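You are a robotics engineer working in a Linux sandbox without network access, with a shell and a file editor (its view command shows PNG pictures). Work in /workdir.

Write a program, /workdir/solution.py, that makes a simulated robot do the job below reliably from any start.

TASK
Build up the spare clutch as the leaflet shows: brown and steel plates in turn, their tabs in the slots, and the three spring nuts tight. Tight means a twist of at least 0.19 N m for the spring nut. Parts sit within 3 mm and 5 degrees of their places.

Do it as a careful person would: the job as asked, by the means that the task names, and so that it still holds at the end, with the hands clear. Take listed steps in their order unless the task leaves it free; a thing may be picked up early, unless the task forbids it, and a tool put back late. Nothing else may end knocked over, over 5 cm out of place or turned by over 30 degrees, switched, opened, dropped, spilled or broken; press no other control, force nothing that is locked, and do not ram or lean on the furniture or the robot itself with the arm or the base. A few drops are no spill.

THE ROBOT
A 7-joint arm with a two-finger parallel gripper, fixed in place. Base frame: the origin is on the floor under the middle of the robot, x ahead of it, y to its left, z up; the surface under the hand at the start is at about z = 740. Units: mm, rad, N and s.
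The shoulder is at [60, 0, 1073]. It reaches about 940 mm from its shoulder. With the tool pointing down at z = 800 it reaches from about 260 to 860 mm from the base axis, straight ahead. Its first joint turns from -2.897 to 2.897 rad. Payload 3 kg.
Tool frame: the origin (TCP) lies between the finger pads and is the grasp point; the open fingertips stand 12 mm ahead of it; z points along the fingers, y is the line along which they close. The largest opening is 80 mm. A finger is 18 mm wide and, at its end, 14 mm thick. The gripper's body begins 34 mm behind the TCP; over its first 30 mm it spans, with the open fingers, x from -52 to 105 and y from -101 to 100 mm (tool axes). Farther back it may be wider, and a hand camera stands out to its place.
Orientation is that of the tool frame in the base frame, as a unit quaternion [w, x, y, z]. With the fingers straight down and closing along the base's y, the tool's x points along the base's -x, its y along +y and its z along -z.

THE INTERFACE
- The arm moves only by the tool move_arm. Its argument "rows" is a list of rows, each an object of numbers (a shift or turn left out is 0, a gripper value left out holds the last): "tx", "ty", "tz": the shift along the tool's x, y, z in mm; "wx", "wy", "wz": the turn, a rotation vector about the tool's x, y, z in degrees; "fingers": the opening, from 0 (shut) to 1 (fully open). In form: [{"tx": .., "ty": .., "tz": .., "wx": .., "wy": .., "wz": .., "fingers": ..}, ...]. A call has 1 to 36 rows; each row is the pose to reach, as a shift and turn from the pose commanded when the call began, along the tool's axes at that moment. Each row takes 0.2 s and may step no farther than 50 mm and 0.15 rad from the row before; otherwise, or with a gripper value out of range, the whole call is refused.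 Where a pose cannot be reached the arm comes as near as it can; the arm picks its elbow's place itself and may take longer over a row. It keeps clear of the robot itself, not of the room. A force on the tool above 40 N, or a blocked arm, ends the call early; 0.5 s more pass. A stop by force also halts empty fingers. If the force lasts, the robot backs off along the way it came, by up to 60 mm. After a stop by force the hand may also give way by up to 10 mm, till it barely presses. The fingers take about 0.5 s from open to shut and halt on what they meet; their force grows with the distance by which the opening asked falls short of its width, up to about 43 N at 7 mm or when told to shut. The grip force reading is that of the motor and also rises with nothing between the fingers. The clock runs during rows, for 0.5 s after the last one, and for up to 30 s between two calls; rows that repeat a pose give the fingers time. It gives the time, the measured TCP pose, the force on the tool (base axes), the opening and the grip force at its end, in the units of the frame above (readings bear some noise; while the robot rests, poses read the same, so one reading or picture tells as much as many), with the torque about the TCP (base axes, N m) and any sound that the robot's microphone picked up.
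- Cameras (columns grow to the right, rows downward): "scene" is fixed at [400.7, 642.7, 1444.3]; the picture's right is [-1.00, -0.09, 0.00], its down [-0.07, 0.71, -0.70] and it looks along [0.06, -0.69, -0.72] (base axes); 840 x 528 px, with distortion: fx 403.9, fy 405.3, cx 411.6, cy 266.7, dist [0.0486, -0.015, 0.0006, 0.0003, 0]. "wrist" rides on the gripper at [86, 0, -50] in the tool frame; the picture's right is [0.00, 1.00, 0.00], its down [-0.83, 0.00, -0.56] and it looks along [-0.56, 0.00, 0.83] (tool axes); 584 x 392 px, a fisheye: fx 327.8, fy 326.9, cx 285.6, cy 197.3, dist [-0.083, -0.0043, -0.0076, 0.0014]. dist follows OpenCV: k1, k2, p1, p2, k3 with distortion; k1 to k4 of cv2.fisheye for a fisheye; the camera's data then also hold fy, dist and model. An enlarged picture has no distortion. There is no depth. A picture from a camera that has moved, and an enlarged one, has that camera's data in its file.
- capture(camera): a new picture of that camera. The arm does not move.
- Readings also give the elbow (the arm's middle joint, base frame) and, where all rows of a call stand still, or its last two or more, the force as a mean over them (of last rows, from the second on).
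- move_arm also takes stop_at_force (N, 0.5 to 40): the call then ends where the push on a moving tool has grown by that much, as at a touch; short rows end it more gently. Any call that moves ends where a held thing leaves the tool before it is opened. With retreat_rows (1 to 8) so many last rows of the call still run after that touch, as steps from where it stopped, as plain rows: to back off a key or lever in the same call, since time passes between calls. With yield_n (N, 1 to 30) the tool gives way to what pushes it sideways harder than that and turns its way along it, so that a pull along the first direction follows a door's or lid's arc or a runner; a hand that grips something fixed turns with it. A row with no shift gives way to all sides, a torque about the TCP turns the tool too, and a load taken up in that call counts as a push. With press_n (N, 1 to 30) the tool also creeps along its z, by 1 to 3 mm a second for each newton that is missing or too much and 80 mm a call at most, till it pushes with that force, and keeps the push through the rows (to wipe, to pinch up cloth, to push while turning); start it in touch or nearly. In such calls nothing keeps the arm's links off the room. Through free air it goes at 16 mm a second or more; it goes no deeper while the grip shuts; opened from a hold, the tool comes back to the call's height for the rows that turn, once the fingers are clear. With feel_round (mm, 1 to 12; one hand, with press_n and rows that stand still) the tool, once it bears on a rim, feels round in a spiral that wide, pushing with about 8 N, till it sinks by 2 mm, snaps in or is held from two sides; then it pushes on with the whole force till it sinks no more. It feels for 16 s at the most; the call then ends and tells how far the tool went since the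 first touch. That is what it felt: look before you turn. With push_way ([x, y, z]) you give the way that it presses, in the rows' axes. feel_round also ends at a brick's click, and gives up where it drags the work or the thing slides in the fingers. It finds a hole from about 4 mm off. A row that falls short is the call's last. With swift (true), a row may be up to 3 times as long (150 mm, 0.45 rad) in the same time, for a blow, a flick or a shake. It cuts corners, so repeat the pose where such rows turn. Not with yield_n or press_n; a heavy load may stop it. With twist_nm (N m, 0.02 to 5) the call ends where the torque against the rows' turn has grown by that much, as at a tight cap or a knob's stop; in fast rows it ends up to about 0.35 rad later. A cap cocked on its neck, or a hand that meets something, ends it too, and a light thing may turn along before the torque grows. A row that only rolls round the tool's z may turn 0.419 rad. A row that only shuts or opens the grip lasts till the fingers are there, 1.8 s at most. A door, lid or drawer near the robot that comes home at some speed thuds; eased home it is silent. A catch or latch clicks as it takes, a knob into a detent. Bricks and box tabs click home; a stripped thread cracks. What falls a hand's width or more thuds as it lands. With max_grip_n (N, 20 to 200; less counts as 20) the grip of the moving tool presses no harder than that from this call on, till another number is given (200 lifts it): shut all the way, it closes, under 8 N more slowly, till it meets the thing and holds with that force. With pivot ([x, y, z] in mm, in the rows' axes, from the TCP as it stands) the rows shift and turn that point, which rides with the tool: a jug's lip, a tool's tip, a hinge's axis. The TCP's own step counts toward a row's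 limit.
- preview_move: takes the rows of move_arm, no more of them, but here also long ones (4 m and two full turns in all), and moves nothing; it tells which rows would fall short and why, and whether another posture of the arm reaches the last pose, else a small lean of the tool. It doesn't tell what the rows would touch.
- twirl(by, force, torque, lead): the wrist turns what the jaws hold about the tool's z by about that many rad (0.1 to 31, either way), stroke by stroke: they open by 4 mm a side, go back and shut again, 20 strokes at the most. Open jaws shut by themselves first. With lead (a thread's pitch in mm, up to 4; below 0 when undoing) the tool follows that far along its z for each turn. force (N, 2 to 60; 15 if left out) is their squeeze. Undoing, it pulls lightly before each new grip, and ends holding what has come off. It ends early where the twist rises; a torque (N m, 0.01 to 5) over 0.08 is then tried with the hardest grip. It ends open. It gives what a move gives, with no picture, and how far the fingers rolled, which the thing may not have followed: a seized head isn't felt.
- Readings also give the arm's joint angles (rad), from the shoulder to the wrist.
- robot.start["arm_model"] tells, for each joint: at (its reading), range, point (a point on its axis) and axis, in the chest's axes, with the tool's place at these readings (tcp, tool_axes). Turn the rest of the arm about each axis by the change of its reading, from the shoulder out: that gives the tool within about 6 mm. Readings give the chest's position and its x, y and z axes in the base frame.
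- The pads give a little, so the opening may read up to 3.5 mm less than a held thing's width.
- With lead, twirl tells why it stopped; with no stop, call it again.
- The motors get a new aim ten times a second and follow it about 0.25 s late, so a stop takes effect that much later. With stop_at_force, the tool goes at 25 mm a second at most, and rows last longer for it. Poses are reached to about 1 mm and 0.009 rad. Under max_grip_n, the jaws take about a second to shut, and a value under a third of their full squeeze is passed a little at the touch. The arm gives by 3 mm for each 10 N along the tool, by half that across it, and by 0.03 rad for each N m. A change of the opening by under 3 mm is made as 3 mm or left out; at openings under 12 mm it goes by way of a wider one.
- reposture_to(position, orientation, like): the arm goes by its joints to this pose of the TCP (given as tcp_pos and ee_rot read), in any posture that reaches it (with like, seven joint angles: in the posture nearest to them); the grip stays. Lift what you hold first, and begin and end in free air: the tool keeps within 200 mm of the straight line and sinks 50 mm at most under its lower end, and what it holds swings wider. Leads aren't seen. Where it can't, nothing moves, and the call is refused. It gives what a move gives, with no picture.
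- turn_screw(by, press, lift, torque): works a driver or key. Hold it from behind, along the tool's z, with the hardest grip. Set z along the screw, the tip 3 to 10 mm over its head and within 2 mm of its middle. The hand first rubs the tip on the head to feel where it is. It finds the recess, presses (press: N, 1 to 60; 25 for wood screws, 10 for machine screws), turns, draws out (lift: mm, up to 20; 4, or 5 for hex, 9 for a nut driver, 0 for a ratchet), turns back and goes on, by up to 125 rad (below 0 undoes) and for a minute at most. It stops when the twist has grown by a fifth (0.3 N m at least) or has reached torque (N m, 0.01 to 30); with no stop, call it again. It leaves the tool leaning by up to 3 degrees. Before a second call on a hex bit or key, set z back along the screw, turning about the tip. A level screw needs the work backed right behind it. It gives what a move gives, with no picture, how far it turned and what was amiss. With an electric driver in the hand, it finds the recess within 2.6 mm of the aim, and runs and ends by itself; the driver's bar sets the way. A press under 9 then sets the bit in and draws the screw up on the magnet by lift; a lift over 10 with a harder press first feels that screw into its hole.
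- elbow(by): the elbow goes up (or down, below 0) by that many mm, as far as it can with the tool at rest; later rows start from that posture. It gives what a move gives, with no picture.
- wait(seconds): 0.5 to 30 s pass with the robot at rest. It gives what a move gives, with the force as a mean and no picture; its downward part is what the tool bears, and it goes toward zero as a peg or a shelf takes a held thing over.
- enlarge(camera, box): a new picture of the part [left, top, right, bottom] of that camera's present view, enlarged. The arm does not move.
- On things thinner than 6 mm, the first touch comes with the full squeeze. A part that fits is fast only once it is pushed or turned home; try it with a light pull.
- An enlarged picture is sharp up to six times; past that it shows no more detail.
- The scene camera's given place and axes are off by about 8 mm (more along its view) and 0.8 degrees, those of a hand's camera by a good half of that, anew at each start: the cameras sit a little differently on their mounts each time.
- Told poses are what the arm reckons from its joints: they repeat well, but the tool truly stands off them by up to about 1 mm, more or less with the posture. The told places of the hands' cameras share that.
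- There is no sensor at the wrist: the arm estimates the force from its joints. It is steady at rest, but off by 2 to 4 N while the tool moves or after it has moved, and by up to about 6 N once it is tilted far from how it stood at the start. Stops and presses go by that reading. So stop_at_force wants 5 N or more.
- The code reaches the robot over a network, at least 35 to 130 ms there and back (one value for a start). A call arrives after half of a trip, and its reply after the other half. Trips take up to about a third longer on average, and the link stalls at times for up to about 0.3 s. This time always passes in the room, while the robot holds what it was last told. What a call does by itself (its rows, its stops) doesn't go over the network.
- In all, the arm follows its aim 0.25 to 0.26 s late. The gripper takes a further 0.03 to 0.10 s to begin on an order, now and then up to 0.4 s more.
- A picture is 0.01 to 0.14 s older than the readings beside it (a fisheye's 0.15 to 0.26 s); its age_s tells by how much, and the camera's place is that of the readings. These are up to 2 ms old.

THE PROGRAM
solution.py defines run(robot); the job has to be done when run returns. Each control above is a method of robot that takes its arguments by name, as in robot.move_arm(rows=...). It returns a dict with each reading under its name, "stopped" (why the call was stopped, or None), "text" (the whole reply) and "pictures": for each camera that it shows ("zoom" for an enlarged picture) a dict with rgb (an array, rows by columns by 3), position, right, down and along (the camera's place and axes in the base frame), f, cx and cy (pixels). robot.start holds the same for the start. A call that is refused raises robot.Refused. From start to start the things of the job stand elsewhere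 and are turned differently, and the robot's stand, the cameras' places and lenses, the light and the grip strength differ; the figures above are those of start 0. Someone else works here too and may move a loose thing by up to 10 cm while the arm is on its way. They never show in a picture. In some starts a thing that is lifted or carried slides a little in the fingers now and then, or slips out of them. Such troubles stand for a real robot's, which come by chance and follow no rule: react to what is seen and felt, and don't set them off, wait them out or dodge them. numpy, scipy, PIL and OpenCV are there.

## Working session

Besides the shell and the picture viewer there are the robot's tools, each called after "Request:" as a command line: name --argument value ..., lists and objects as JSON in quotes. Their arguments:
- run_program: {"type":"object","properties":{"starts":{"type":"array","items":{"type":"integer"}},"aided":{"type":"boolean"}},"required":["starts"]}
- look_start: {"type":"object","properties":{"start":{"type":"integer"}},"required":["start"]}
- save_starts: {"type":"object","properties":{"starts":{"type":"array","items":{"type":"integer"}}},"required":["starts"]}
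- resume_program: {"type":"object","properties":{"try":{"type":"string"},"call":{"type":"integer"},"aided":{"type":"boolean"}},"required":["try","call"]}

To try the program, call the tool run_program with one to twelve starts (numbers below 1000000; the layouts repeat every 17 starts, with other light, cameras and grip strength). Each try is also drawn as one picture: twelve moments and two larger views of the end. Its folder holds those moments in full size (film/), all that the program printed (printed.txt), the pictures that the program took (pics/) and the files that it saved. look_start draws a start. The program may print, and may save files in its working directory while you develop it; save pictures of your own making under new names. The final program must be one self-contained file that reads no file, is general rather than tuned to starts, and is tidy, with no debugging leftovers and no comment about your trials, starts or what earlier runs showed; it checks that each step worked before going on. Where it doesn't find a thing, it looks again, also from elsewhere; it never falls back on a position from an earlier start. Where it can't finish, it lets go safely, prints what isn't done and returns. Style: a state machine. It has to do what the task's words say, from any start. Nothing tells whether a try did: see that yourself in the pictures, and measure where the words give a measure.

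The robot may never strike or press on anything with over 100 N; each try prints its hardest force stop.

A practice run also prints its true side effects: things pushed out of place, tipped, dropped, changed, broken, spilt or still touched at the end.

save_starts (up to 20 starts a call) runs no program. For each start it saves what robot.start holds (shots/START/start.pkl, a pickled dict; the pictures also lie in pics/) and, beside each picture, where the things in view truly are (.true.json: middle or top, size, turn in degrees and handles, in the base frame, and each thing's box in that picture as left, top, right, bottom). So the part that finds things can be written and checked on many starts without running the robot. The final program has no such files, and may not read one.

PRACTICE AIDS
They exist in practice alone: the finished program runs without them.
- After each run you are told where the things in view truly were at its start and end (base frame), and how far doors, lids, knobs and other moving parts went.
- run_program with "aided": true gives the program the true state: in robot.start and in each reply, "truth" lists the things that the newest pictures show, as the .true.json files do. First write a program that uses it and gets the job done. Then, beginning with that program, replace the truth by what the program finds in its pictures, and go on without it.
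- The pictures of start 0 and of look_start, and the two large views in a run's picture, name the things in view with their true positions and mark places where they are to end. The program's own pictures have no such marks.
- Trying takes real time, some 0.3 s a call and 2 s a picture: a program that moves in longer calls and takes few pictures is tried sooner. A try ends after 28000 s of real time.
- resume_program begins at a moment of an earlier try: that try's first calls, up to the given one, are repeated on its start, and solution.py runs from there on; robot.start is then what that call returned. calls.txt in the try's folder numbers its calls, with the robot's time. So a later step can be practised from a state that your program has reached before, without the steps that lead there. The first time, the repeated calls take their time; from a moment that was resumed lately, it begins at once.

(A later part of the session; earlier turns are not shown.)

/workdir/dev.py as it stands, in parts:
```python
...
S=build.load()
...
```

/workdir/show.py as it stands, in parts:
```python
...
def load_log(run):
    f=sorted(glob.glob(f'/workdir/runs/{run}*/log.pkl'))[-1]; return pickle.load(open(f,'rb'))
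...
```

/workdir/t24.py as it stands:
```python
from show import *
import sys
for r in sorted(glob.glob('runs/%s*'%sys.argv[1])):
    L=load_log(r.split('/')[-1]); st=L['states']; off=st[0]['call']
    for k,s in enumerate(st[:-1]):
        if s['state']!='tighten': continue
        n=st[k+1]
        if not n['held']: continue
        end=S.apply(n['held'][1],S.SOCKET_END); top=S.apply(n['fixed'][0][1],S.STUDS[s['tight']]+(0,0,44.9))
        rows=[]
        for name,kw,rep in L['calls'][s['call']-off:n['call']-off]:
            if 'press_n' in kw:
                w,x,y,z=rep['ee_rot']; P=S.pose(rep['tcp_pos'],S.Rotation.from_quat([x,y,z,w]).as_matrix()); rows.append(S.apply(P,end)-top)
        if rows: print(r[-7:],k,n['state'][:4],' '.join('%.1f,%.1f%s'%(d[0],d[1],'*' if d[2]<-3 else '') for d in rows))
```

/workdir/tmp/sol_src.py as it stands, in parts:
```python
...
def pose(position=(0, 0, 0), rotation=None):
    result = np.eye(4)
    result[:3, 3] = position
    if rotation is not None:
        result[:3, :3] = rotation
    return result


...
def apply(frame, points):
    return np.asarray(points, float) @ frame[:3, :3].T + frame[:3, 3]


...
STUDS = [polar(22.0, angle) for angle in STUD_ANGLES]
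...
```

Request:
resume_program --try "038_start35" --call 692 --aided true

```text
start 35: the program ran to its end; ended at 1729 s after 125 calls; force stops 0; side effects: none; picture: runs/042_start35/film.png
truly, at the start (base frame, mm): clutch basket middle [494.0, 490.0, 785.0], turned -47.0 degrees; brown friction plate middle [180.0, 499.0, 758.0], turned -49.0 degrees; steel clutch plate middle [85.0, 609.0, 758.0], turned -49.0 degrees; brown friction plate middle [195.0, 705.0, 758.0], turned -49.0 degrees; steel clutch plate middle [291.0, 594.0, 758.0], turned -49.0 degrees; brown friction plate middle [751.0, 204.0, 758.0], turned -52.0 degrees; clutch pusher middle [796.0, 298.0, 748.0], turned -71.0 degrees; pressure plate middle [659.0, 275.0, 767.0], turned 107.0 degrees; red clutch spring middle [685.0, 149.0, 758.0], turned 46.0 degrees; red clutch spring middle [585.0, 354.0, 758.0], turned 173.0 degrees; red clutch spring middle [610.0, 160.0, 758.0], turned -5.0 degrees; spring nut middle [470.0, 223.0, 754.0], turned 79.0 degrees; spring nut middle [706.0, 116.0, 754.0], turned 141.0 degrees; spring nut middle [468.0, 310.0, 745.0], turned -97.0 degrees; clutch plate board middle [188.0, 602.0, 748.0], turned -49.0 degrees
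truly, at the end (base frame, mm): clutch basket middle [489.0, 490.0, 785.0], turned -45.0 degrees; brown friction plate middle [489.0, 490.0, 795.0], turned -105.0 degrees; pressure plate middle [489.0, 489.0, 806.0], turned -166.0 degrees; red clutch spring middle [504.0, 505.0, 809.0], turned -24.0 degrees; red clutch spring middle [467.0, 496.0, 809.0], turned 96.0 degrees; red clutch spring middle [495.0, 468.0, 809.0], turned 38.0 degrees; spring nut middle [495.0, 468.0, 823.0], turned 83.0 degrees; spring nut middle [505.0, 505.0, 823.0], turned 137.0 degrees; spring nut middle [468.0, 495.0, 823.0], turned -87.0 degrees; yellow nut driver middle [570.0, 127.0, 764.0], turned -52.0 degrees; clutch spring board middle [646.0, 217.0, 750.0], turned -52.0 degrees
hanging nut driver v2 q 0.39 [662.9 236.2 879.8] tilt 4.9 yaw -39.6 err [-14.1  10.2  -0.2] tilt 85 yaw -30.0
      hangs [-18.2   0.  207.6] swing -5.0 gap 31.5 [ 0.37  0.41 -0.01  1.77  0.    0.96 -2.09]
[1] tighten step 13 call 704 t 1551 cpu 3
    #3 socket socket v3 q 0.35 [468.3 488.2 864.1] tilt 2.4 yaw -4.9 
      socket [-22.96   7.22 205.16] gap 31.5
Setback: the nut driver's socket is not to be made out.
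[2] recover step 13 call 706 t 1557 cpu 4
[3] right_driver step 13 call 708 t 1560 cpu 4
    #4 hanging nut driver v4 q 0.43 [470.7 492.4 968.8] tilt 2.6 yaw -4.6 err [-12.3  -3.6  -1.2] tilt 85 yaw 3.0
      hangs [ -5.    7.2 206.4] swing -1.4 gap 31.5 [ 0.69  0.31  0.21  1.69 -0.07  1.15 -2.14]
[4] tighten step 13 call 710 t 1561 cpu 4
    #5 socket socket v5 q 0.77 [491.6 505.  864.4] tilt 5.2 yaw -5.1 
      socket [ 12.04  -3.17 207.25] gap 31.5
    #6 basket basket v6 q 0.86 [494.6 489.9 783.7] tilt 0.0 yaw 133.3 err [ 0.6 -0.1 -0.3] tilt 0 yaw -47.0
      touch idle 0.12 [0.46 0.08 1.25]
      sunk [1.4 1.4 1.4 1.4 2.5 2.4 2.3 2.2 2.2 2.3 2.1 2.1 2.1 2.2 2.2 7.2 7.2]
      twists [0.22 0.35 0.21 0.3  0.42 0.34] gap 31.5
[5] tighten step 13 call 746 t 1606 cpu 5
    #7 socket socket v7 q 0.79 [499.1 469.7 863.6] tilt 0.3 yaw -8.5 
      socket [ 10.14  -2.89 207.35] gap 31.5
    #8 basket basket v8 q 0.80 [489.5 489.3 783.6] tilt 0.0 yaw 135.1 err [ 0.5 -0.7 -0.4] tilt 0 yaw -45.0
      touch idle 0.09 [-0.13 -0.08  1.9 ]
      sunk [ 2.   1.9  2.3  2.4 10.5 10.9]
      twists [0.2  0.23 0.23 0.37 0.46] gap 31.5
[6] tighten step 13 call 770 t 1642 cpu 7
    #9 socket socket v9 q 0.75 [504.1 504.6 863.6] tilt 0.4 yaw -6.8 
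      socket [  9.18  -2.43 207.4 ] gap 31.5
    #10 basket basket v10 q 0.80 [489.8 489.3 783.7] tilt 0.0 yaw 135.1 err [ 0.8 -0.7 -0.3] tilt 0 yaw -45.0
      touch idle 0.06 [-0.07 -0.26  2.02]
      sunk [ 2.   2.   2.1  2.1  2.1  2.1  2.7  2.5  2.3  2.3  2.2  2.4  2.3  2.3  2.5  2.6  8.3 10.9]
      twists [0.2  0.29 0.39 0.19 0.37 0.38 0.43] gap 31.5
[7] lay_driver step 13 call 808 t 1691 cpu 8
      laid 0 46 short [ 0.1  0.3 -0.2] [ 1.8 -1.2  0.6] False
[8] inspect step 13 call 812 t 1709 cpu 8
    #11 inspect nut driver v12 q 0.66 [569.2 127.4 761.5] tilt 87.4 yaw 36.3 err [-0.8  0.4 -2.5] tilt 0 yaw -52.0
[9] plan_driver step 13 call 816 t 1720 cpu 14
      driver off 12.5 askew 0.3
[10] finish step 13 call 816 t 1720 cpu 14
The clutch is built and its three nuts are tight; the nut driver is back in its place.
```

```bash
cd /workdir && d=$(ls -d runs/04*_start35 | tail -1); head -22 $d/printed.txt | cut -c1-170; python3 t24.py $(basename $d)
```

```text
[0] right_driver step 13 call 693 t 1524 cpu 1
    #0 hanging nut driver v0 q 0.87 [555.9 138.7 925.1] tilt 43.2 yaw -52.0 err [ 0.9 -0.3  1.1] tilt 46 yaw -52.0
      hangs [139.6  -0.2 149.1] swing 43.1 gap 32.8 [ 2.3   0.17 -1.92  2.35  0.21  0.86 -2.  ]
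    #1 hanging nut driver v1 q 0.85 [667.7 231.9 893.8] tilt 0.6 yaw -39.1 err [-0.3 -0.1  0.8] tilt 89 yaw -44.0
      hangs [136.9  -0.2 151.5] swing 42.1 gap 32.8 [ 0.1   0.72  0.14  1.27  0.48  1.65 -2.32]
      righted [-1.19 -0.61  3.67] [669.16 231.38 748.35] [669.5 232.  954.7]
    #2 hanging nut driver v2 q 0.39 [662.9 236.2 879.8] tilt 4.9 yaw -39.6 err [-14.1  10.2  -0.2] tilt 85 yaw -30.0
      hangs [-18.2   0.  207.6] swing -5.0 gap 31.5 [ 0.37  0.41 -0.01  1.77  0.    0.96 -2.09]
[1] tighten step 13 call 704 t 1551 cpu 3
    #3 socket socket v3 q 0.35 [468.3 488.2 864.1] tilt 2.4 yaw -4.9 
      socket [-22.96   7.22 205.16] gap 31.5
Setback: the nut driver's socket is not to be made out.
[2] recover step 13 call 706 t 1557 cpu 4
[3] right_driver step 13 call 708 t 1560 cpu 4
    #4 hanging nut driver v4 q 0.43 [470.7 492.4 968.8] tilt 2.6 yaw -4.6 err [-12.3  -3.6  -1.2] tilt 85 yaw 3.0
      hangs [ -5.    7.2 206.4] swing -1.4 gap 31.5 [ 0.69  0.31  0.21  1.69 -0.07  1.15 -2.14]
[4] tighten step 13 call 710 t 1561 cpu 4
    #5 socket socket v5 q 0.77 [491.6 505.  864.4] tilt 5.2 yaw -5.1 
      socket [ 12.04  -3.17 207.25] gap 31.5
    #6 basket basket v6 q 0.86 [494.6 489.9 783.7] tilt 0.0 yaw 133.3 err [ 0.6 -0.1 -0.3] tilt 0 yaw -47.0
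      touch idle 0.12 [0.46 0.08 1.25]
      sunk [1.4 1.4 1.4 1.4 2.5 2.4 2.3 2.2 2.2 2.3 2.1 2.1 2.1 2.2 2.2 7.2 7.2]
start35 4 tigh -0.2,-0.5 -0.1,-1.0 0.0,-1.6 0.1,-1.8 -0.3,1.6 -0.5,1.7 -0.1,1.6 0.2,1.9 0.1,1.5 0.4,0.9 0.1,0.5 0.0,0.4 0.5,0.3 0.4,0.2 0.9,-0.2 1.2,-0.7* 1.5,-0.8*
start35 5 tigh -0.0,-0.3 -0.3,-0.1 -0.1,0.6 -0.1,0.5 -0.2,0.5* -0.1,0.6*
start35 6 lay_ 0.9,0.0 1.1,0.2 1.9,0.1 2.1,-0.3 1.3,-0.2 1.2,-0.2 -0.7,0.8 -0.7,0.9 -0.6,0.8 -0.5,0.8 -0.4,1.0 -0.1,1.0 -0.4,-0.3 -0.4,-0.3 -0.5,-0.5 -0.2,-0.2 -2.1,-1.9* -1.8,-1.9*
```

```bash
cd /workdir && python3 - <<'E'
from show import *
L=load_log('042_start35'); st=L['states']; off=st[0]['call']-1
for k in (4,6):
  s,n=st[k],st[k+1]
  end=S.apply(n['held'][1],S.SOCKET_END); top=S.apply(n['fixed'][0][1],S.STUDS[s['tight']]+(0,0,44.9))
  for name,kw,rep in L['calls'][s['call']-off+8:n['call']-off]:
    if 'ee_rot' in rep and name=='move_arm':
        w,x,y,z=rep['ee_rot']; P=S.pose(rep['tcp_pos'],S.Rotation.from_quat([x,y,z,w]).as_matrix())
        print('P' if 'press_n' in kw else ' ',(S.apply(P,end)-top).round(1),'tcp',(P[:3,3]-top).round(1)[:2],'F',rep.get('mean force',rep['force']),'T',rep['torque'])
  print()
E
python3 show.py 042_start35 3 500 2 3 4 >/dev/null
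```

```text
  [ 0.6  0.7 20.2] tcp [-17.   -9.1] F [2.4, -2.0, -1.3] T [0.17, 0.32, 0.0]
  [-0.3 -0.2 10.2] tcp [-17.9 -10. ] F [2.25, -1.01, -3.04] T [-0.09, 0.37, 0.24]
  [-0.5 -0.1 -1.3] tcp [-18.1  -9.9] F [-0.6, -2.1, 0.5] T [0.12, -0.08, 0.23]
P [-0.2 -0.5 -1.5] tcp [-17.5  -9.6] F [-0.3, -0.9, 6.0] T [-0.13, 0.24, 0.11]
P [-0.1 -1.  -1.5] tcp [-17.3  -9.3] F [1.9, -1.6, 2.9] T [-0.12, 0.4, 0.1]
P [ 0.  -1.6 -1.5] tcp [-17.6  -9.5] F [1.1, -4.3, 6.6] T [-0.1, 0.31, 0.13]
P [ 0.1 -1.8 -1.5] tcp [-17.4  -8.9] F [-0.1, -2.0, 7.4] T [-0.4, 0.22, 0.05]
P [-0.3  1.6 -2.6] tcp [-18.   -6.9] F [0.2, -1.3, 3.6] T [-0.05, 0.2, 0.01]
P [-0.5  1.7 -2.5] tcp [-17.5  -7.1] F [-0.38, -0.71, 5.65] T [-0.15, 0.24, 0.06]
P [-0.1  1.6 -2.4] tcp [-17.1  -8. ] F [-0.3, -1.4, 6.7] T [-0.1, 0.28, 0.04]
P [ 0.2  1.9 -2.3] tcp [-17.5  -9.4] F [0.6, -0.4, 6.3] T [-0.12, 0.47, 0.1]
P [ 0.1  1.5 -2.3] tcp [-17.4  -9.9] F [1.9, -1.5, 3.9] T [0.37, 0.44, 0.15]
P [ 0.4  0.9 -2.4] tcp [-17.3 -10.3] F [-1.6, -1.4, 5.7] T [0.32, 0.14, 0.11]
P [ 0.1  0.5 -2.2] tcp [-17.6 -11.7] F [-0.7, -2.9, 5.2] T [0.47, 0.18, 0.03]
P [ 0.   0.4 -2.2] tcp [-17.6 -11.8] F [1.4, -0.5, 5.9] T [0.15, 0.6, 0.14]
P [ 0.5  0.3 -2.2] tcp [-17.7 -11.6] F [-0.3, -1.7, 4.3] T [0.54, 0.31, 0.21]
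P [ 0.4  0.2 -2.3] tcp [-18.  -11.6] F [0.8, -0.1, 6.2] T [0.44, 0.21, 0.09]
P [ 0.9 -0.2 -2.3] tcp [-17.5 -12.2] F [0.0, 0.7, 5.5] T [0.47, 0.25, 0.07]
P [ 1.2 -0.7 -7.3] tcp [-18.1 -12.1] F [2.7, -1.4, 0.3] T [0.39, -0.23, 0.15]
P [ 1.5 -0.8 -7.3] tcp [-18.4 -11.6] F [1.96, -1.61, 4.43] T [0.36, -0.13, 0.04]
  [ 1.4 -0.9 -7.4] tcp [-18.7 -11.2] F [2.4, -2.5, 7.1] T [0.34, -0.41, 0.34]
  [ 1.2 -1.1 -7.4] tcp [-19.2 -11. ] F [4.3, -1.5, 7.2] T [0.36, -0.32, 0.47]
  [ 0.9 -1.1 -7.5] tcp [-20.  -10.3] F [4.1, 0.5, 7.2] T [-0.04, -0.28, 0.33]
  [ 0.9 -1.3 -7.6] tcp [-20.4  -9.7] F [6.6, -1.8, 6.2] T [-0.01, -0.02, 0.42]
  [ 1.1 -1.2 -7.6] tcp [-20.2  -9.5] F [6.4, -0.9, 4.8] T [-0.01, -0.31, 0.54]
  [ 0.5 -0.9 -7.7] tcp [-20.7  -8.6] F [5.4, -0.5, 5.8] T [-0.18, -0.91, 0.46]
  [ 0.6 -0.8 -7.6] tcp [-20.3  -8.6] F [7.7, -0.9, 7.3] T [-0.17, -0.55, -0.19]
  [-5.8  0.8 12.4] tcp [-22.8  -8.2] F [-0.24, -1.23, -2.69] T [0.07, 0.06, -0.15]

  [-0.   0.4 19.8] tcp [2.2 0.7] F [-0.8, 0.0, -0.3] T [-0.08, -0.21, 0.13]
  [-0.2  0.2 10. ] tcp [2.  0.5] F [0.36, 0.27, -0.88] T [-0.13, 0.06, 0.17]
  [ 0.1  0.3 -2.1] tcp [2.3 0.6] F [1.8, 0.1, -1.2] T [-0.21, 0.25, 0.07]
P [ 0.9  0.  -2.1] tcp [2.7 0.4] F [0.5, -2.0, 7.6] T [-0.01, 0.28, 0.01]
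P [ 1.1  0.2 -2.1] tcp [2.  0.3] F [1.6, -1.0, 4.9] T [-0.05, 0.2, 0.06]
P [ 1.9  0.1 -2.2] tcp [1.9 0. ] F [3.6, -2.3, 5.0] T [-0.17, 0.12, -0.02]
P [ 2.1 -0.3 -2.2] tcp [1.4 0. ] F [0.5, -1.0, 5.3] T [-0.28, -0.04, 0.05]
P [ 1.3 -0.2 -2.2] tcp [ 0.1 -0.2] F [4.1, -2.1, 4.4] T [-0.11, -0.01, -0.04]
P [ 1.2 -0.2 -2.2] tcp [-0.3  0. ] F [3.5, -2.9, 6.8] T [0.19, -0.22, 0.13]
P [-0.7  0.8 -2.8] tcp [-1.6  0.2] F [1.1, -0.2, 5.8] T [0.01, -0.49, 0.11]
P [-0.7  0.9 -2.6] tcp [-1.8  0.5] F [3.4, 1.1, 6.4] T [0.02, -0.04, 0.22]
P [-0.6  0.8 -2.4] tcp [-1.2 -0.4] F [-0.2, -0.3, 5.0] T [0.25, -0.24, 0.19]
P [-0.5  0.8 -2.4] tcp [-0.7 -0.8] F [1.0, -0.7, 7.7] T [0.06, -0.16, 0.13]
P [-0.4  1.  -2.3] tcp [-0.6 -0.7] F [1.2, -0.8, 4.4] T [0.49, -0.31, 0.14]
P [-0.1  1.  -2.5] tcp [-0.3 -1.4] F [0.5, -1.5, 5.1] T [0.27, -0.2, 0.02]
P [-0.4 -0.3 -2.4] tcp [-0.2 -2.6] F [0.3, 0.2, 5.4] T [0.33, -0.17, 0.07]
P [-0.4 -0.3 -2.4] tcp [-0.2 -2.2] F [3.7, -0.2, 5.1] T [0.2, 0.05, 0.31]
P [-0.5 -0.5 -2.6] tcp [ 0.1 -1.8] F [2.9, 0.2, 3.7] T [0.25, -0.22, 0.08]
P [-0.2 -0.2 -2.7] tcp [ 0.4 -1.8] F [0.3, -0.1, 7.1] T [0.25, -0.06, 0.07]
P [-2.1 -1.9 -8.4] tcp [-0.5 -1.5] F [1.7, -1.4, -1.9] T [0.24, -0.19, 0.09]
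P [ -1.8  -1.9 -11. ] tcp [ 0.8 -0.8] F [0.91, -2.74, 3.71] T [-0.12, 0.28, 0.1]
  [ -0.6  -1.2 -11.4] tcp [2.2 0.7] F [-0.6, -2.7, 5.5] T [-0.31, 0.05, 0.26]
  [ -0.7  -0.7 -11.4] tcp [2.5 1. ] F [-0.8, -2.1, 5.0] T [-0.21, 0.17, 0.35]
  [ -0.4  -0.9 -11.4] tcp [2.2 1.5] F [0.3, -2.9, 5.5] T [-0.31, 0.16, 0.45]
  [ -0.3  -0.4 -11.4] tcp [2.9 2.3] F [1.2, -4.1, 4.2] T [-0.33, 0.47, 0.25]
  [  0.2   0.3 -11.4] tcp [2.6 2.3] F [-2.1, -3.5, 5.3] T [-0.24, 0.03, 0.43]
  [  0.5   0.7 -11.4] tcp [2.5 2.1] F [-4.1, -4.6, 5.3] T [-0.06, -0.04, 0.44]
  [  0.8   0.4 -11.3] tcp [2.2 1.7] F [-0.2, -5.5, 5.0] T [0.02, 0.15, 0.49]
  [  1.1   0.7 -11.2] tcp [2.8 1.9] F [-0.1, -2.3, 4.7] T [0.06, 0.34, 0.02]
  [ 1.2  0.8 10.3] tcp [2.7 1.5] F [1.5, -0.33, -3.39] T [-0.01, 0.11, -0.07]
```

View /workdir/tmp/m.png

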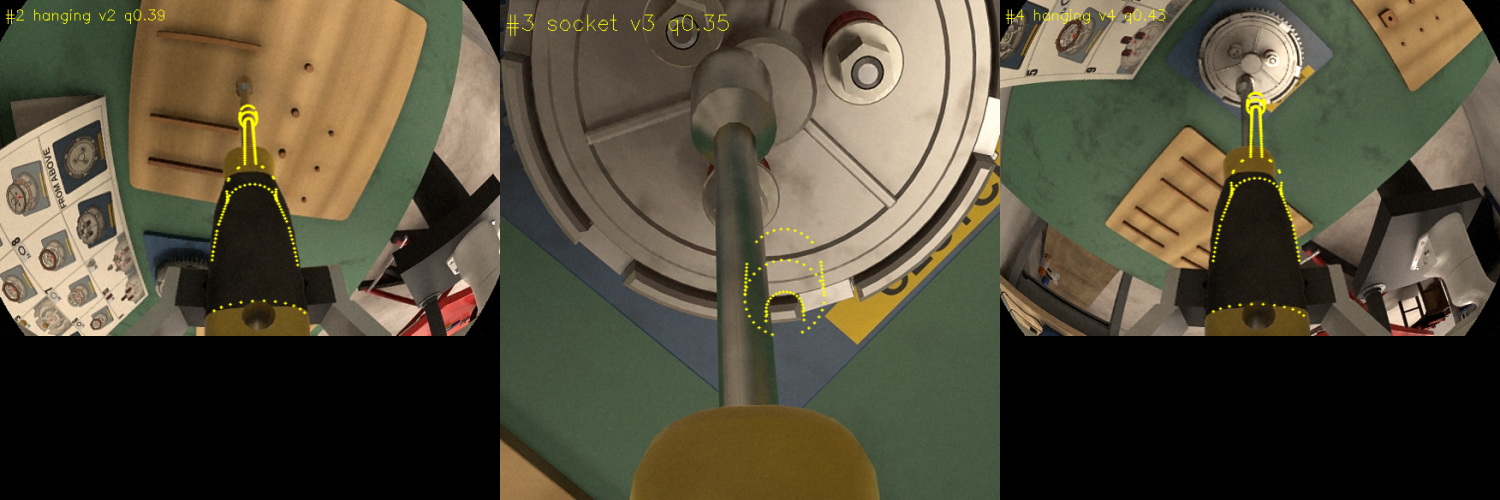

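```bash
cd /workdir; cat src/86_driver.py; ls
```

```text
# ----------------------------------------------------------------------------------------------
# Tightening the nuts with the nut driver
# ----------------------------------------------------------------------------------------------

SOCKET_END = -DRIVER_HALF * UP
TIGHT_TWIST = 0.34      # N m: what is asked, with room for the noise of the reading
SOCKET_PRESS = 7.0
SUNK = 6.0              # how far the socket is at least over a nut that it turns
MOST_SWING = 12.0       # how far the driver may stand from the line of the fingers


def socket_in_hand(bench):
    return apply(bench.held.frame, SOCKET_END)


def hang_driver(bench, end):
    """Notes that the driver runs from between the pads to this point of the tool's frame."""
    bench.held = Thing(DRIVER, pose(end, turn_onto(UP, end) @ turn(x=180)) @ pose(-SOCKET_END))


def upright_over(bench, point, yaw):
    """The tool's pose at which the driver stands upright with its socket at this point."""
    end = socket_in_hand(bench)
    rotation = hand_rotation(yaw) @ turn_onto(end, UP)
    return pose(point - rotation @ end, rotation)


def sight_driver(bench):
    """Measures how far the driver has swung between the pads."""
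    if not holds(bench):
        raise Setback("the nut driver slipped out of the fingers")
    view, end = bench.eye.whole(), socket_in_hand(bench)
    length = np.linalg.norm(end)

    def fit(option):
        hang_driver(bench, option)
        return refine(DRIVER, [view], view.tool @ bench.held.frame, (0.3, 0.3, 0.3, 0.1, 0.1, 0.1), (1.0, 0.7))[1]

    for swings, leans, slides in ((range(-60, 25, 3), (0,), (0, 5)), (range(-2, 3), (-1.5, 0, 1.5), (-3, 0, 3))):
        end = max((turn(x=lean, y=swing) @ (end + slide * unit(end))
                   for swing, lean, slide in itertools.product(swings, leans, slides)), key=fit)
    quality = fit(end)
    hang_driver(bench, length * unit(end))
    debug('hanging', [view], [(DRIVER, view.tool @ bench.held.frame)], quality)  # DEV
    print('      hangs', end.round(1), 'swing %.1f' % heading(end[[2, 0]]), 'gap', bench.arm.gap, np.round(bench.arm.reply['joint angles'], 2))  # DEV
    if quality < 0.8 * LEAST_QUALITY:
        raise Setback("the nut driver is not to be made out in the fingers")


def standing_spot(bench):
    """A level spot on which to stand the driver, and the hand's yaw for that: with the fingers pointing
    back towards the robot, the wrist has room for the swing."""
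    arm, options = bench.arm, []
    for spot, swing in itertools.product(bench.terrain().level_spots(30), (90, 120, 150)):
        reach, inset = flat_distance(spot, arm.kinematics.shoulder), bench.table.inset(spot)
        if 450 < reach < 700 and inset > 140 and spot[2] < bench.table.height + 20:
            cost = flat_distance(spot, arm.position) / 100 + abs(swing - 120) / 60 + (max(0, 220 - inset) + max(0, 610 - reach)) / 40
            options.append((cost, (spot, bench.bearing(spot) + swing)))
    _, best = cheapest(options, lambda option: 0.0, lambda option: bench.reaches(raised(upright_over(bench, *option), 30)))
    if best is None:
        raise Setback("there is no spot on which to stand the nut driver")
    return best


def right_driver(bench):
    """The driver is taken aslant, and its weight may swing it between the pads. This stands it on level
    ground and swings the hand up about the pads, till the fingers point along it."""
    arm = bench.arm
    height = max(0.0, bench.table.height + np.linalg.norm(socket_in_hand(bench)) + 45 - arm.position[2])
    arm.go(pose(arm.position + height * UP, hand_rotation(arm.kinematics.split(arm.pose)[0])), stride=15.0)
    sight_driver(bench)
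    bench.unwind(45)
    for _ in range(3):
        if angle_between(socket_in_hand(bench), UP) < MOST_SWING:
            return
        spot, yaw = standing_spot(bench)
        bench.travel(raised(upright_over(bench, spot, yaw), 30))
        sight_driver(bench)
        tool = upright_over(bench, spot, yaw)
        arm.go(raised(tool, 15))
        if not arm.feel(raised(tool, -15), TOUCH) or not holds(bench):
            raise Setback("the nut driver did not come to stand")
        pressed = raised(arm.pose, -5)
        arm.run([pressed] * 3 + arm.path(pressed, pose(pressed[:3, 3], hand_rotation(yaw)), swing=3.0))
        print('      righted', arm.force, spot, arm.position)  # DEV
        hang_driver(bench, (arm.position[2] - spot[2]) * UP)
        lift_off(bench, 20)
        sight_driver(bench)
    raise Setback("the nut driver does not come into line with the fingers")


def sight_socket(bench):
    """Measures where the socket hangs, across the camera's line of sight."""
    if not holds(bench):
        raise Setback("the nut driver slipped out of the fingers")
    tool, middle = bench.arm.pose, pose(SOCKET_MIDDLE * UP)
    view = bench.eye.zoom(apply(tool @ bench.held.frame, middle[:3, 3]), 45)
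    for reach in (20, 2):
        frame = search(SOCKET, view, [tool @ bench.held.frame @ middle], reach, 0.3)[0][1]
        frame, quality = refine(SOCKET, [view], frame, (1, 1, 0.05, 0.1, 0.1, 0.1), (0.7, 0.5, 0.3, 0.2))
        hang_driver(bench, apply(inverse(tool) @ frame @ inverse(middle), SOCKET_END))
    debug('socket', [view], [(SOCKET, frame)], quality)  # DEV
    print('      socket', socket_in_hand(bench), 'gap', bench.arm.gap)  # DEV
    if quality < LEAST_QUALITY:
        raise DriverAskew("the nut driver's socket is not to be made out")


def nut_top(bench, index):
    return apply(stud_frame(bench, index), (NUT_SEAT + NUT_TOP) * UP)


def way_to(bench, point):
    """From the socket's end to this point."""
    return point - apply(bench.arm.pose, socket_in_hand(bench))


def roll_driver(bench, angle, aim, **options):
    """Turns the driver a little about its own axis, clockwise, and keeps its socket in line with the
    point aimed at. Gives the twist that the arm then feels."""
    arm, hold, stray = bench.arm, bench.held.frame, way_to(bench, aim) * (1, 1, 0)
    arm.send([shifted(arm.pose @ hold @ pose(rotation=turn(z=-angle * share)) @ inverse(hold), 0.6 * stray)
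              for share in (0.5, 1, 1)], **options)
    if not holds(bench):
        raise Setback("the nut driver slipped out of the fingers")
    return arm.reply["torque"][2]


def set_socket(bench, index, aside):
    """Brings the socket down on a nut, this far aside of where it is seen, and turns it till it sinks
    over the flats. Gives the twist that the arm reads while the driver turns freely."""
    arm, aim = bench.arm, nut_top(bench, index)
    bench.travel(upright_over(bench, aim + 20 * UP, bench.bearing(aim) + YAW_MIDDLE + 80))
    sight_socket(bench)
    sight_basket(bench)
    aim = nut_top(bench, index) + aside
    idle = np.mean([roll_driver(bench, 3.0, aim) for _ in range(6)])
    for height in (10, 3, 3, 3, 3):
        arm.go(shifted(arm.pose, way_to(bench, aim + height * UP)), stride=6.0)
        if not arm.feel(shifted(arm.pose, way_to(bench, aim - 14 * UP)), TOUCH):
            raise DriverAskew("the socket missed the nut")
        x, y, depth = way_to(bench, aim)
        print('      touch idle %.2f' % idle, way_to(bench, aim).round(2))  # DEV
        if depth < -0.9:
            # An early touch: the driver has slid down in the fingers.
            hang_driver(bench, socket_in_hand(bench) - depth * unit(socket_in_hand(bench)))
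            sight_socket(bench)
        elif depth > SUNK or math.hypot(x, y) < 0.8:
            break
    depths = [way_to(bench, aim)[2]] * 2
    while len(depths) < 26:
        sinking = depths[-1] > min(depths[-2] + 1.0, SUNK)
        roll_driver(bench, 0.0 if sinking else 5.0, aim, press_n=SOCKET_PRESS)
        depths.append(way_to(bench, aim)[2])
        if min(depths[-2:]) > SUNK:
            print('      sunk', np.round(depths[2:], 1))  # DEV
            return idle
    raise Setback("the socket does not sink over the nut")


def drive(bench, index, idle):
    """Turns the nut on in small steps. Tells whether the twist rose enough."""
    twists, aim = [], nut_top(bench, index)
    for _ in range(25):
        twists.append(roll_driver(bench, 4.0, aim) - idle)
        if len(twists) > 2 and np.mean(twists[-3:]) > TIGHT_TWIST:
            break
    print('      twists', np.round(twists, 2), 'gap', bench.arm.gap)  # DEV
    roll_driver(bench, -4.0, aim)
    bench.arm.go(raised(bench.arm.pose, 25), stride=4.0)
    return np.mean(twists[-3:]) > TIGHT_TWIST


def lay_driver(bench, home):
    """Sets the socket down and lowers the handle round it, so that the driver lies as at `home`, but a
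    little further back, where its socket does not overhang. Gives it as it is expected to lie."""
    arm, end, terrain = bench.arm, socket_in_hand(bench), bench.terrain()
    home = home @ pose(12 * UP)
    foot, along, lying = apply(home, SOCKET_END), heading(home[:, 2]), 90 - tilt_of(home)
    for swing, pitch in itertools.chain(itertools.product((0,), (46, 38, 30, 15, 0)), itertools.product((180,), (-30, -15, 0))):
        rotation = hand_rotation(along + swing, pitch)
        x, _, z = turn(z=-along) @ rotation @ -end
        rise = heading((x, z))
        frames = [pose(foot + np.linalg.norm(end) * polar(math.cos(angle), along, math.sin(angle)), rotation)
                  for angle in np.radians(np.linspace(rise, lying + 0.3, 25))]
        if (lying - 3 < rise < 65 and terrain.lift(apply(frames[-1], hand_points(arm.gap + RELEASE))) < 4
                and bench.reaches(raised(frames[0], 20), frames[-1])):
            break
    else:
        raise Setback("there is no way to lay the nut driver down")
    bench.travel(raised(frames[0], 20))
    arm.send(arm.path(arm.pose, frames[0], 3.0) + frames, stop_at_force=2 * TOUCH)
    print('      laid', swing, pitch, 'short', (arm.position - frames[-1][:3, 3]).round(1), arm.force, arm.reply['stopped'] is not None)  # DEV
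    if arm.position[2] > frames[-1][2, 3] + 15:
        raise Setback("the nut driver caught on its way down")
    driver = Thing(DRIVER, home)
    bench.loose.append(driver)
    let_go(bench)
    return driver


ba.py
build.py
dev.py
ed.py
exp
fitdev.py
geo.py
lib_dev.py
mk.py
mont.py
names.py
parts_dev.py
pfit.py
pics
runs
shots
show.py
solution.py
src
start0
summ.py
t1.py
t10.py
t11.py
t12.py
t13.py
t14.py
t15.py
t16.py
t17.py
t18.py
t19.py
t2.py
t23.py
t24.py
t3.py
t4.py
t5.py
t6.py
t7.py
t8.py
t9.py
tmp
truth.py
```

```bash
cd /workdir; cat src/20_arm.py src/60_bench.py; cat mk.py build.py
```

```text
# ----------------------------------------------------------------------------------------------
# The arm
# ----------------------------------------------------------------------------------------------

FULL_GAP = 80.0
FINGERTIP = 12.0
MAX_ROWS = 36
YAW_MIDDLE = 45.0       # the middle of the last joint's range, as a yaw from the arm's own heading


class Kinematics:
    """Tells whether the arm reaches a pose with some room left in every joint."""

    MARGIN = np.array([0.15, 0.1, 0.3, 0.1, 0.3, 0.25, 0.1])
    STRETCHED_ELBOW = 0.62

    def __init__(self, start):
        model = start["arm_model"]
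        chest = pose(start["chest position"])
        self.zero = np.array(model["at"])
        self.points = apply(chest, model["point"])
        self.axes = unit(model["axis"])
        self.tool = chest @ pose(model["tcp"], Rotation.from_matrix(np.array(model["tool_axes"]).T).as_matrix())
        self.shoulder = self.points[1]
        self.low, self.high = np.array(model["range"]).T + [self.MARGIN, -self.MARGIN]
        self.low[3] = self.STRETCHED_ELBOW

    def forward(self, joints):
        frame = np.eye(4)
        axes, points = np.zeros((7, 3)), np.zeros((7, 3))
        for i in range(7):
            axes[i], points[i] = frame[:3, :3] @ self.axes[i], apply(frame, self.points[i])
            rotation = cv2.Rodrigues(self.axes[i] * (joints[i] - self.zero[i]))[0]
            frame = frame @ pose(self.points[i] - rotation @ self.points[i], rotation)
        return frame @ self.tool, axes, points

    def bearing(self, position):
        return heading(position - self.shoulder)

    def split(self, frame):
        """A tool pose's yaw, counted the way the last joint can turn, and its lean from that yaw."""
        lean = turn_onto(-UP, frame[:3, 2])
        middle = self.bearing(frame[:3, 3]) + YAW_MIDDLE
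        return middle + wrap(heading(-(lean.T @ frame[:3, 0])) - middle), turn_vector(lean)

    def solve(self, frame):
        """The joint angles of an elbow-up posture at this pose, or None."""
        bearing = self.bearing(frame[:3, 3])
        yaw, lean = self.split(frame)
        joints = np.array([math.radians(bearing), 0.3, 0.0, 2.1, 0.0, 0.75, math.radians(bearing - yaw)])
        stiffness = np.array([1.0, 1.0, 0.3, 1.0, 1.0, 1.0, 1.0])
        for share in [0.0, 0.25, 0.5, 0.75] + [1.0] * 16:
            now, axes, points = self.forward(joints)
            rotation = turn(*(share * lean)) @ hand_rotation(yaw)
            error = np.r_[(frame[:3, 3] - now[:3, 3]) / 300, cv2.Rodrigues(rotation @ now[:3, :3].T)[0].ravel()]
            if share == 1.0 and np.abs(error).max() < 1e-3:
                return joints
            jacobian = np.vstack([np.cross(axes, now[:3, 3] - points).T / 300, axes.T]) * stiffness
            step = stiffness * (jacobian.T @ np.linalg.solve(jacobian @ jacobian.T + 1e-4 * np.eye(6), error))
            joints = np.clip(joints + step * min(1.0, 0.5 / np.abs(step).max()), self.low, self.high)
        return None

    def reaches(self, *frames):
        return all(self.solve(frame) is not None for frame in frames)


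class Arm:
    """Moves the tool to poses in the base frame and keeps the latest readings."""

    def __init__(self, robot):
        self.robot = robot
        self.kinematics = Kinematics(robot.start)
        self.read(robot.start)

    def read(self, reply):
        w, x, y, z = reply["ee_rot"]
        self.reply = reply
        self.pose = pose(reply["tcp_pos"], Rotation.from_quat([x, y, z, w]).as_matrix())
        self.position = self.pose[:3, 3]
        self.gap = reply["finger_gap"]
        self.force = np.array(reply.get("mean force", reply["force"]))
        return reply

    def send(self, frames, gap=None, **options):
        """Runs through the poses. Tells whether it came to the last one without a stop."""
        origin = self.pose
        for first in range(0, len(frames), MAX_ROWS):
            chunk = frames[first:first + MAX_ROWS]
            rows = []
            for frame in chunk:
                relative = inverse(origin) @ frame
                values = np.round(np.r_[relative[:3, 3], turn_vector(relative)], 3).tolist()
                rows.append(dict(zip(("tx", "ty", "tz", "wx", "wy", "wz"), values)))
                if gap is not None:
                    rows[-1]["fingers"] = float(np.clip(gap / FULL_GAP, 0.0, 1.0))
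            reply = self.read(self.robot.move_arm(rows=rows, **options))
            if reply["stopped"] or "out of reach" in reply["text"]:
                return False
            origin = chunk[-1]
        return True

    def path(self, start, goal, stride=40.0, swing=7.5):
        """Poses along a straight line that sets out and arrives gently."""
        (yaw_0, lean_0), (yaw_1, lean_1) = self.kinematics.split(start), self.kinematics.split(goal)
        shift = goal[:3, 3] - start[:3, 3]
        rows = max(np.linalg.norm(shift) / stride, (abs(yaw_1 - yaw_0) + np.linalg.norm(lean_1 - lean_0)) / swing)
        count = math.ceil(rows + 1.0)
        speeds = np.minimum(1.0, np.minimum(np.arange(count) + 0.5, count - np.arange(count) - 0.5))
        return [pose(start[:3, 3] + s * shift,
                     turn(*(lean_0 + s * (lean_1 - lean_0))) @ hand_rotation(yaw_0 + s * (yaw_1 - yaw_0)))
                for s in np.cumsum(speeds) / speeds.sum()]

    def run(self, frames, gap=None):
        """Runs through the poses and comes to rest; a stop on the way is a setback."""
        if not self.send(frames + frames[-1:] * 3, gap):
            raise Setback("the arm stopped on its way: %s" % (self.reply["stopped"] or "out of reach"))

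    def go(self, goal, gap=None, stride=40.0):
        self.run(self.path(self.pose, goal, stride), gap)

    def feel(self, goal, force=6.0, stride=2.0):
        """Creeps towards the goal. Tells whether it met something on the way."""
        return not self.send(self.path(self.pose, goal, stride, 2.0) + [goal], stop_at_force=force)

    def fingers(self, gap, **options):
        self.read(self.robot.move_arm(rows=[{"fingers": float(np.clip(gap / FULL_GAP, 0.0, 1.0))}] * 3, **options))

    def roll(self, angle, step, **options):
        """Turns the tool about its own axis, clockwise seen from behind. Tells whether it got there."""
        angles = np.linspace(0.0, angle, math.ceil(abs(angle) / step) + 1)[1:].tolist() + [angle]
        return not self.read(self.robot.move_arm(rows=[{"wz": value} for value in angles], **options))["stopped"]

    def reposture(self, goal):
        """Goes by the joints to the elbow-up posture at this pose. Tells whether there was a way."""
        x, y, z, w = Rotation.from_matrix(goal[:3, :3]).as_quat().tolist()
        try:
            self.read(self.robot.reposture_to(position=goal[:3, 3].tolist(), orientation=[w, x, y, z],
                                              like=self.kinematics.solve(goal).tolist()))
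        except self.robot.Refused:
            return False
        return True

    def wait(self, seconds=0.5):
        self.read(self.robot.wait(seconds=seconds))


# ----------------------------------------------------------------------------------------------
# The bench: what is known of it, and moving and looking about on it
# ----------------------------------------------------------------------------------------------

CRUISE = 55.0           # the least height over the table of anything that moves from place to place
LOW_CRUISE = 33.0       # the same with a small part in the hand, which would bounce and roll if it fell far


class Bench:
    def __init__(self, robot):
        self.robot = robot
        self.arm = Arm(robot)
        self.eye = Eye(robot, self.arm)
        self.reaches, self.bearing = self.arm.kinematics.reaches, self.arm.kinematics.bearing
        self.table = self.basket = self.leaflet = self.plate_board = self.spring_board = None
        self.loose = []         # the parts that lie about, and the nut driver
        self.fitted = []        # the parts in the basket, in the leaflet's order
        self.held = None        # the part in the hand, with its pose in the tool's frame
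        self.held_width = 0.0

    def things(self):
        return [self.basket, self.leaflet, self.plate_board, self.spring_board] + self.loose + self.fitted

    def terrain(self, *without):
        return terrain_of(self.table, *(thing for thing in self.things() if thing not in without))

    def put_basket(self, frame):
        """Notes the basket's new pose; what is fitted goes with it."""
        move = frame @ inverse(self.basket.frame)
        self.basket, self.fitted = Thing(BASKET, frame), [Thing(thing.shape, move @ thing.frame) for thing in self.fitted]

    def carried_points(self, gap=None):
        points = hand_points(self.arm.gap, gap)
        return points if self.held is None else np.vstack([points, self.held.skin(5)])

    def travel(self, goal, gap=None):
        """Rises clear, goes across low over whatever stands in the way, and comes down at the goal.
        Where the leaflet or a wall is in the way, it keeps to the table's front."""
        terrain, points, table = self.terrain(), self.carried_points(gap), self.table
        cruise = LOW_CRUISE if self.held is not None and is_small(self.held.shape) else CRUISE
        start, detour = self.arm.pose, []
        for frame in (start, goal):
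            x, y, z = apply(inverse(table.frame), frame[:3, 3])
            inner = (min(x, -110.0), np.clip(y, 260 - table.half[1], table.half[1] - 260), z)
            detour.append(pose(apply(table.frame, inner), frame[:3, :3]))
        for route in ([goal], detour + [goal]):
            frames = [start]
            for stop in route:
                frames += self.arm.path(frames[-1], stop, 30.0)
            clouds = (apply(frame, points) for frame in frames)
            lifts = [max(terrain.lift(cloud, 16) + 10, table.height + cruise - cloud[:, 2].min()) for cloud in clouds]
            if max(lifts) < 220:
                break
        else:
            raise Setback("there is no free way")
        heights = np.array([frame[2, 3] for frame in frames])
        apart = np.abs(np.subtract.outer(range(len(frames)), range(len(frames))))
        clear = (heights + lifts - 25.0 * np.maximum(apart - 1, 0)).max(axis=1)
        frames = [raised(frame, max(0.0, lift)) for frame, lift in zip(frames, clear - heights)]
        self.arm.run(self.arm.path(start, frames[0], 25.0) + frames[1:] + self.arm.path(frames[-1], goal, 25.0), gap)

    def unwind(self, most):
        """Brings the elbow back over the arm's line if the upper arm has turned by more than this many
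        degrees. That is done high over the table, and well away from the shoulder."""
        arm, points, terrain = self.arm, self.carried_points(), self.terrain()
        if abs(math.degrees(arm.reply["joint angles"][2])) < most:
            return
        lift = self.table.height + 140 - apply(arm.pose, points)[:, 2].min()
        arm.send(arm.path(arm.pose, raised(arm.pose, max(0.0, lift)), 15.0))
        shoulder, (yaw, _) = arm.kinematics.shoulder * (1, 1, 0), arm.kinematics.split(arm.pose)
        for aside, reach in itertools.product((0, -10, 10, -20, 20, -30, 30), (630, 690)):
            goal = pose(shoulder + polar(reach, self.bearing(arm.position) + aside, arm.position[2]), hand_rotation(yaw + aside))
            if terrain.lift(apply(goal, points), 16) < -50 and self.reaches(goal) and arm.reposture(goal):
                return

    def viewpoint(self, point, distance, slant, yaw=None, avoid=(), target=None):
        """A tool pose from which the camera sees the point from about that far, looking `slant` degrees
        off the vertical, near this yaw and well apart from the camera places to avoid."""
        terrain = self.terrain(target)
        hand = self.carried_points()
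        spots = point + np.array([polar(5.0, angle) for angle in (0, 90, 180, 270)])
        yaw = self.bearing(point) if yaw is None else yaw
        options = []
        for swing, extra, stretch in itertools.product(range(-150, 181, 30), (0, 12, 24), (1.0, 1.25, 1.5)):
            rise = np.clip(34.0 - slant - extra, -6.0, 12.0)
            frame = self.eye.aimed_at(point, distance * stretch, yaw + swing, 34.0 - slant - extra - rise, rise)
            eye = apply(frame, self.eye.mount[:3, 3])
            sameness = sum(max(0.0, 36.0 - angle_between(eye - point, other - point)) for other in avoid)
            options.append((abs(swing) / 60 + extra / 8 + 8 * (stretch - 1) + sameness / 4, frame, eye))
        best = (np.inf, None)
        for cost, frame, eye in sorted(options, key=lambda option: option[0]):
            if cost < best[0] and terrain.room(apply(frame, hand), 12.0) >= 8:
                cost += 12 * (1 - terrain.in_sight(eye, spots))
                if cost < best[0] and self.reaches(frame):
                    best = (cost, frame)
        if best[1] is None:
            raise Setback("there is no place to look from")
        return best[1]

    def look(self, point, radius, distance=150.0, slant=25.0, **options):
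        """Goes where the camera sees the point well, and takes an enlarged picture."""
        self.travel(self.viewpoint(point, distance, slant, **options))
        return self.eye.zoom(point, radius)


# python3 mk.py [RUN STATE [to]] [+extra.py] : dev build, resuming at a logged state
import sys,pickle,base64,glob,build
a=[x for x in sys.argv[1:] if x[0]!='+']; src=build.source()
if a:
    d=sorted(glob.glob(f'runs/{a[0]}*'))[-1]; L=pickle.load(open(d+'/log.pkl','rb')); st=L['states'][int(a[1])]
    src+='import base64\nRESUME = pickle.loads(base64.b64decode(%r))\n'%base64.b64encode(pickle.dumps(dict(state=st,start=L['start'],to=a[2] if len(a)>2 else None))).decode()
    print('resume',d.split('/')[-1],'call',st['call'],st['state'])
for x in sys.argv[1:]:
    if x[0]=='+': src+='\n'+open(x[1:]).read()
open('solution.py','w').write(src); compile(src,'solution.py','exec'); print(src.count('\n'),'lines')
import sys,glob,re
def source(upto='99'):
    return ''.join(open(f).read() for f in sorted(glob.glob('/workdir/src/*.py')) if f.split('/')[-1][:2]<=upto)
def load(upto='99'):
    import types
    m=types.ModuleType('sol'); sys.modules['sol']=m; src=source(upto); open('/workdir/tmp/sol_src.py','w').write(src)
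    exec(compile(src,'/workdir/tmp/sol_src.py','exec'),m.__dict__); return m
def final():
    src=''.join(l for l in source('94').splitlines(True) if not l.rstrip().endswith('# DEV'))
    return src.replace('        Job(robot).run()','    Job(robot).run()').rstrip()+'\n'
if __name__=='__main__':
    if sys.argv[1:]==['final']: src=final()
    else:
        src=source(sys.argv[1] if len(sys.argv)>1 else '99')
        for f in sys.argv[2:]: src+='\n\n'+open(f).read()
    open('/workdir/solution.py','w').write(src); compile(src,'solution.py','exec'); print(len(src.split('\n')),'lines')
```

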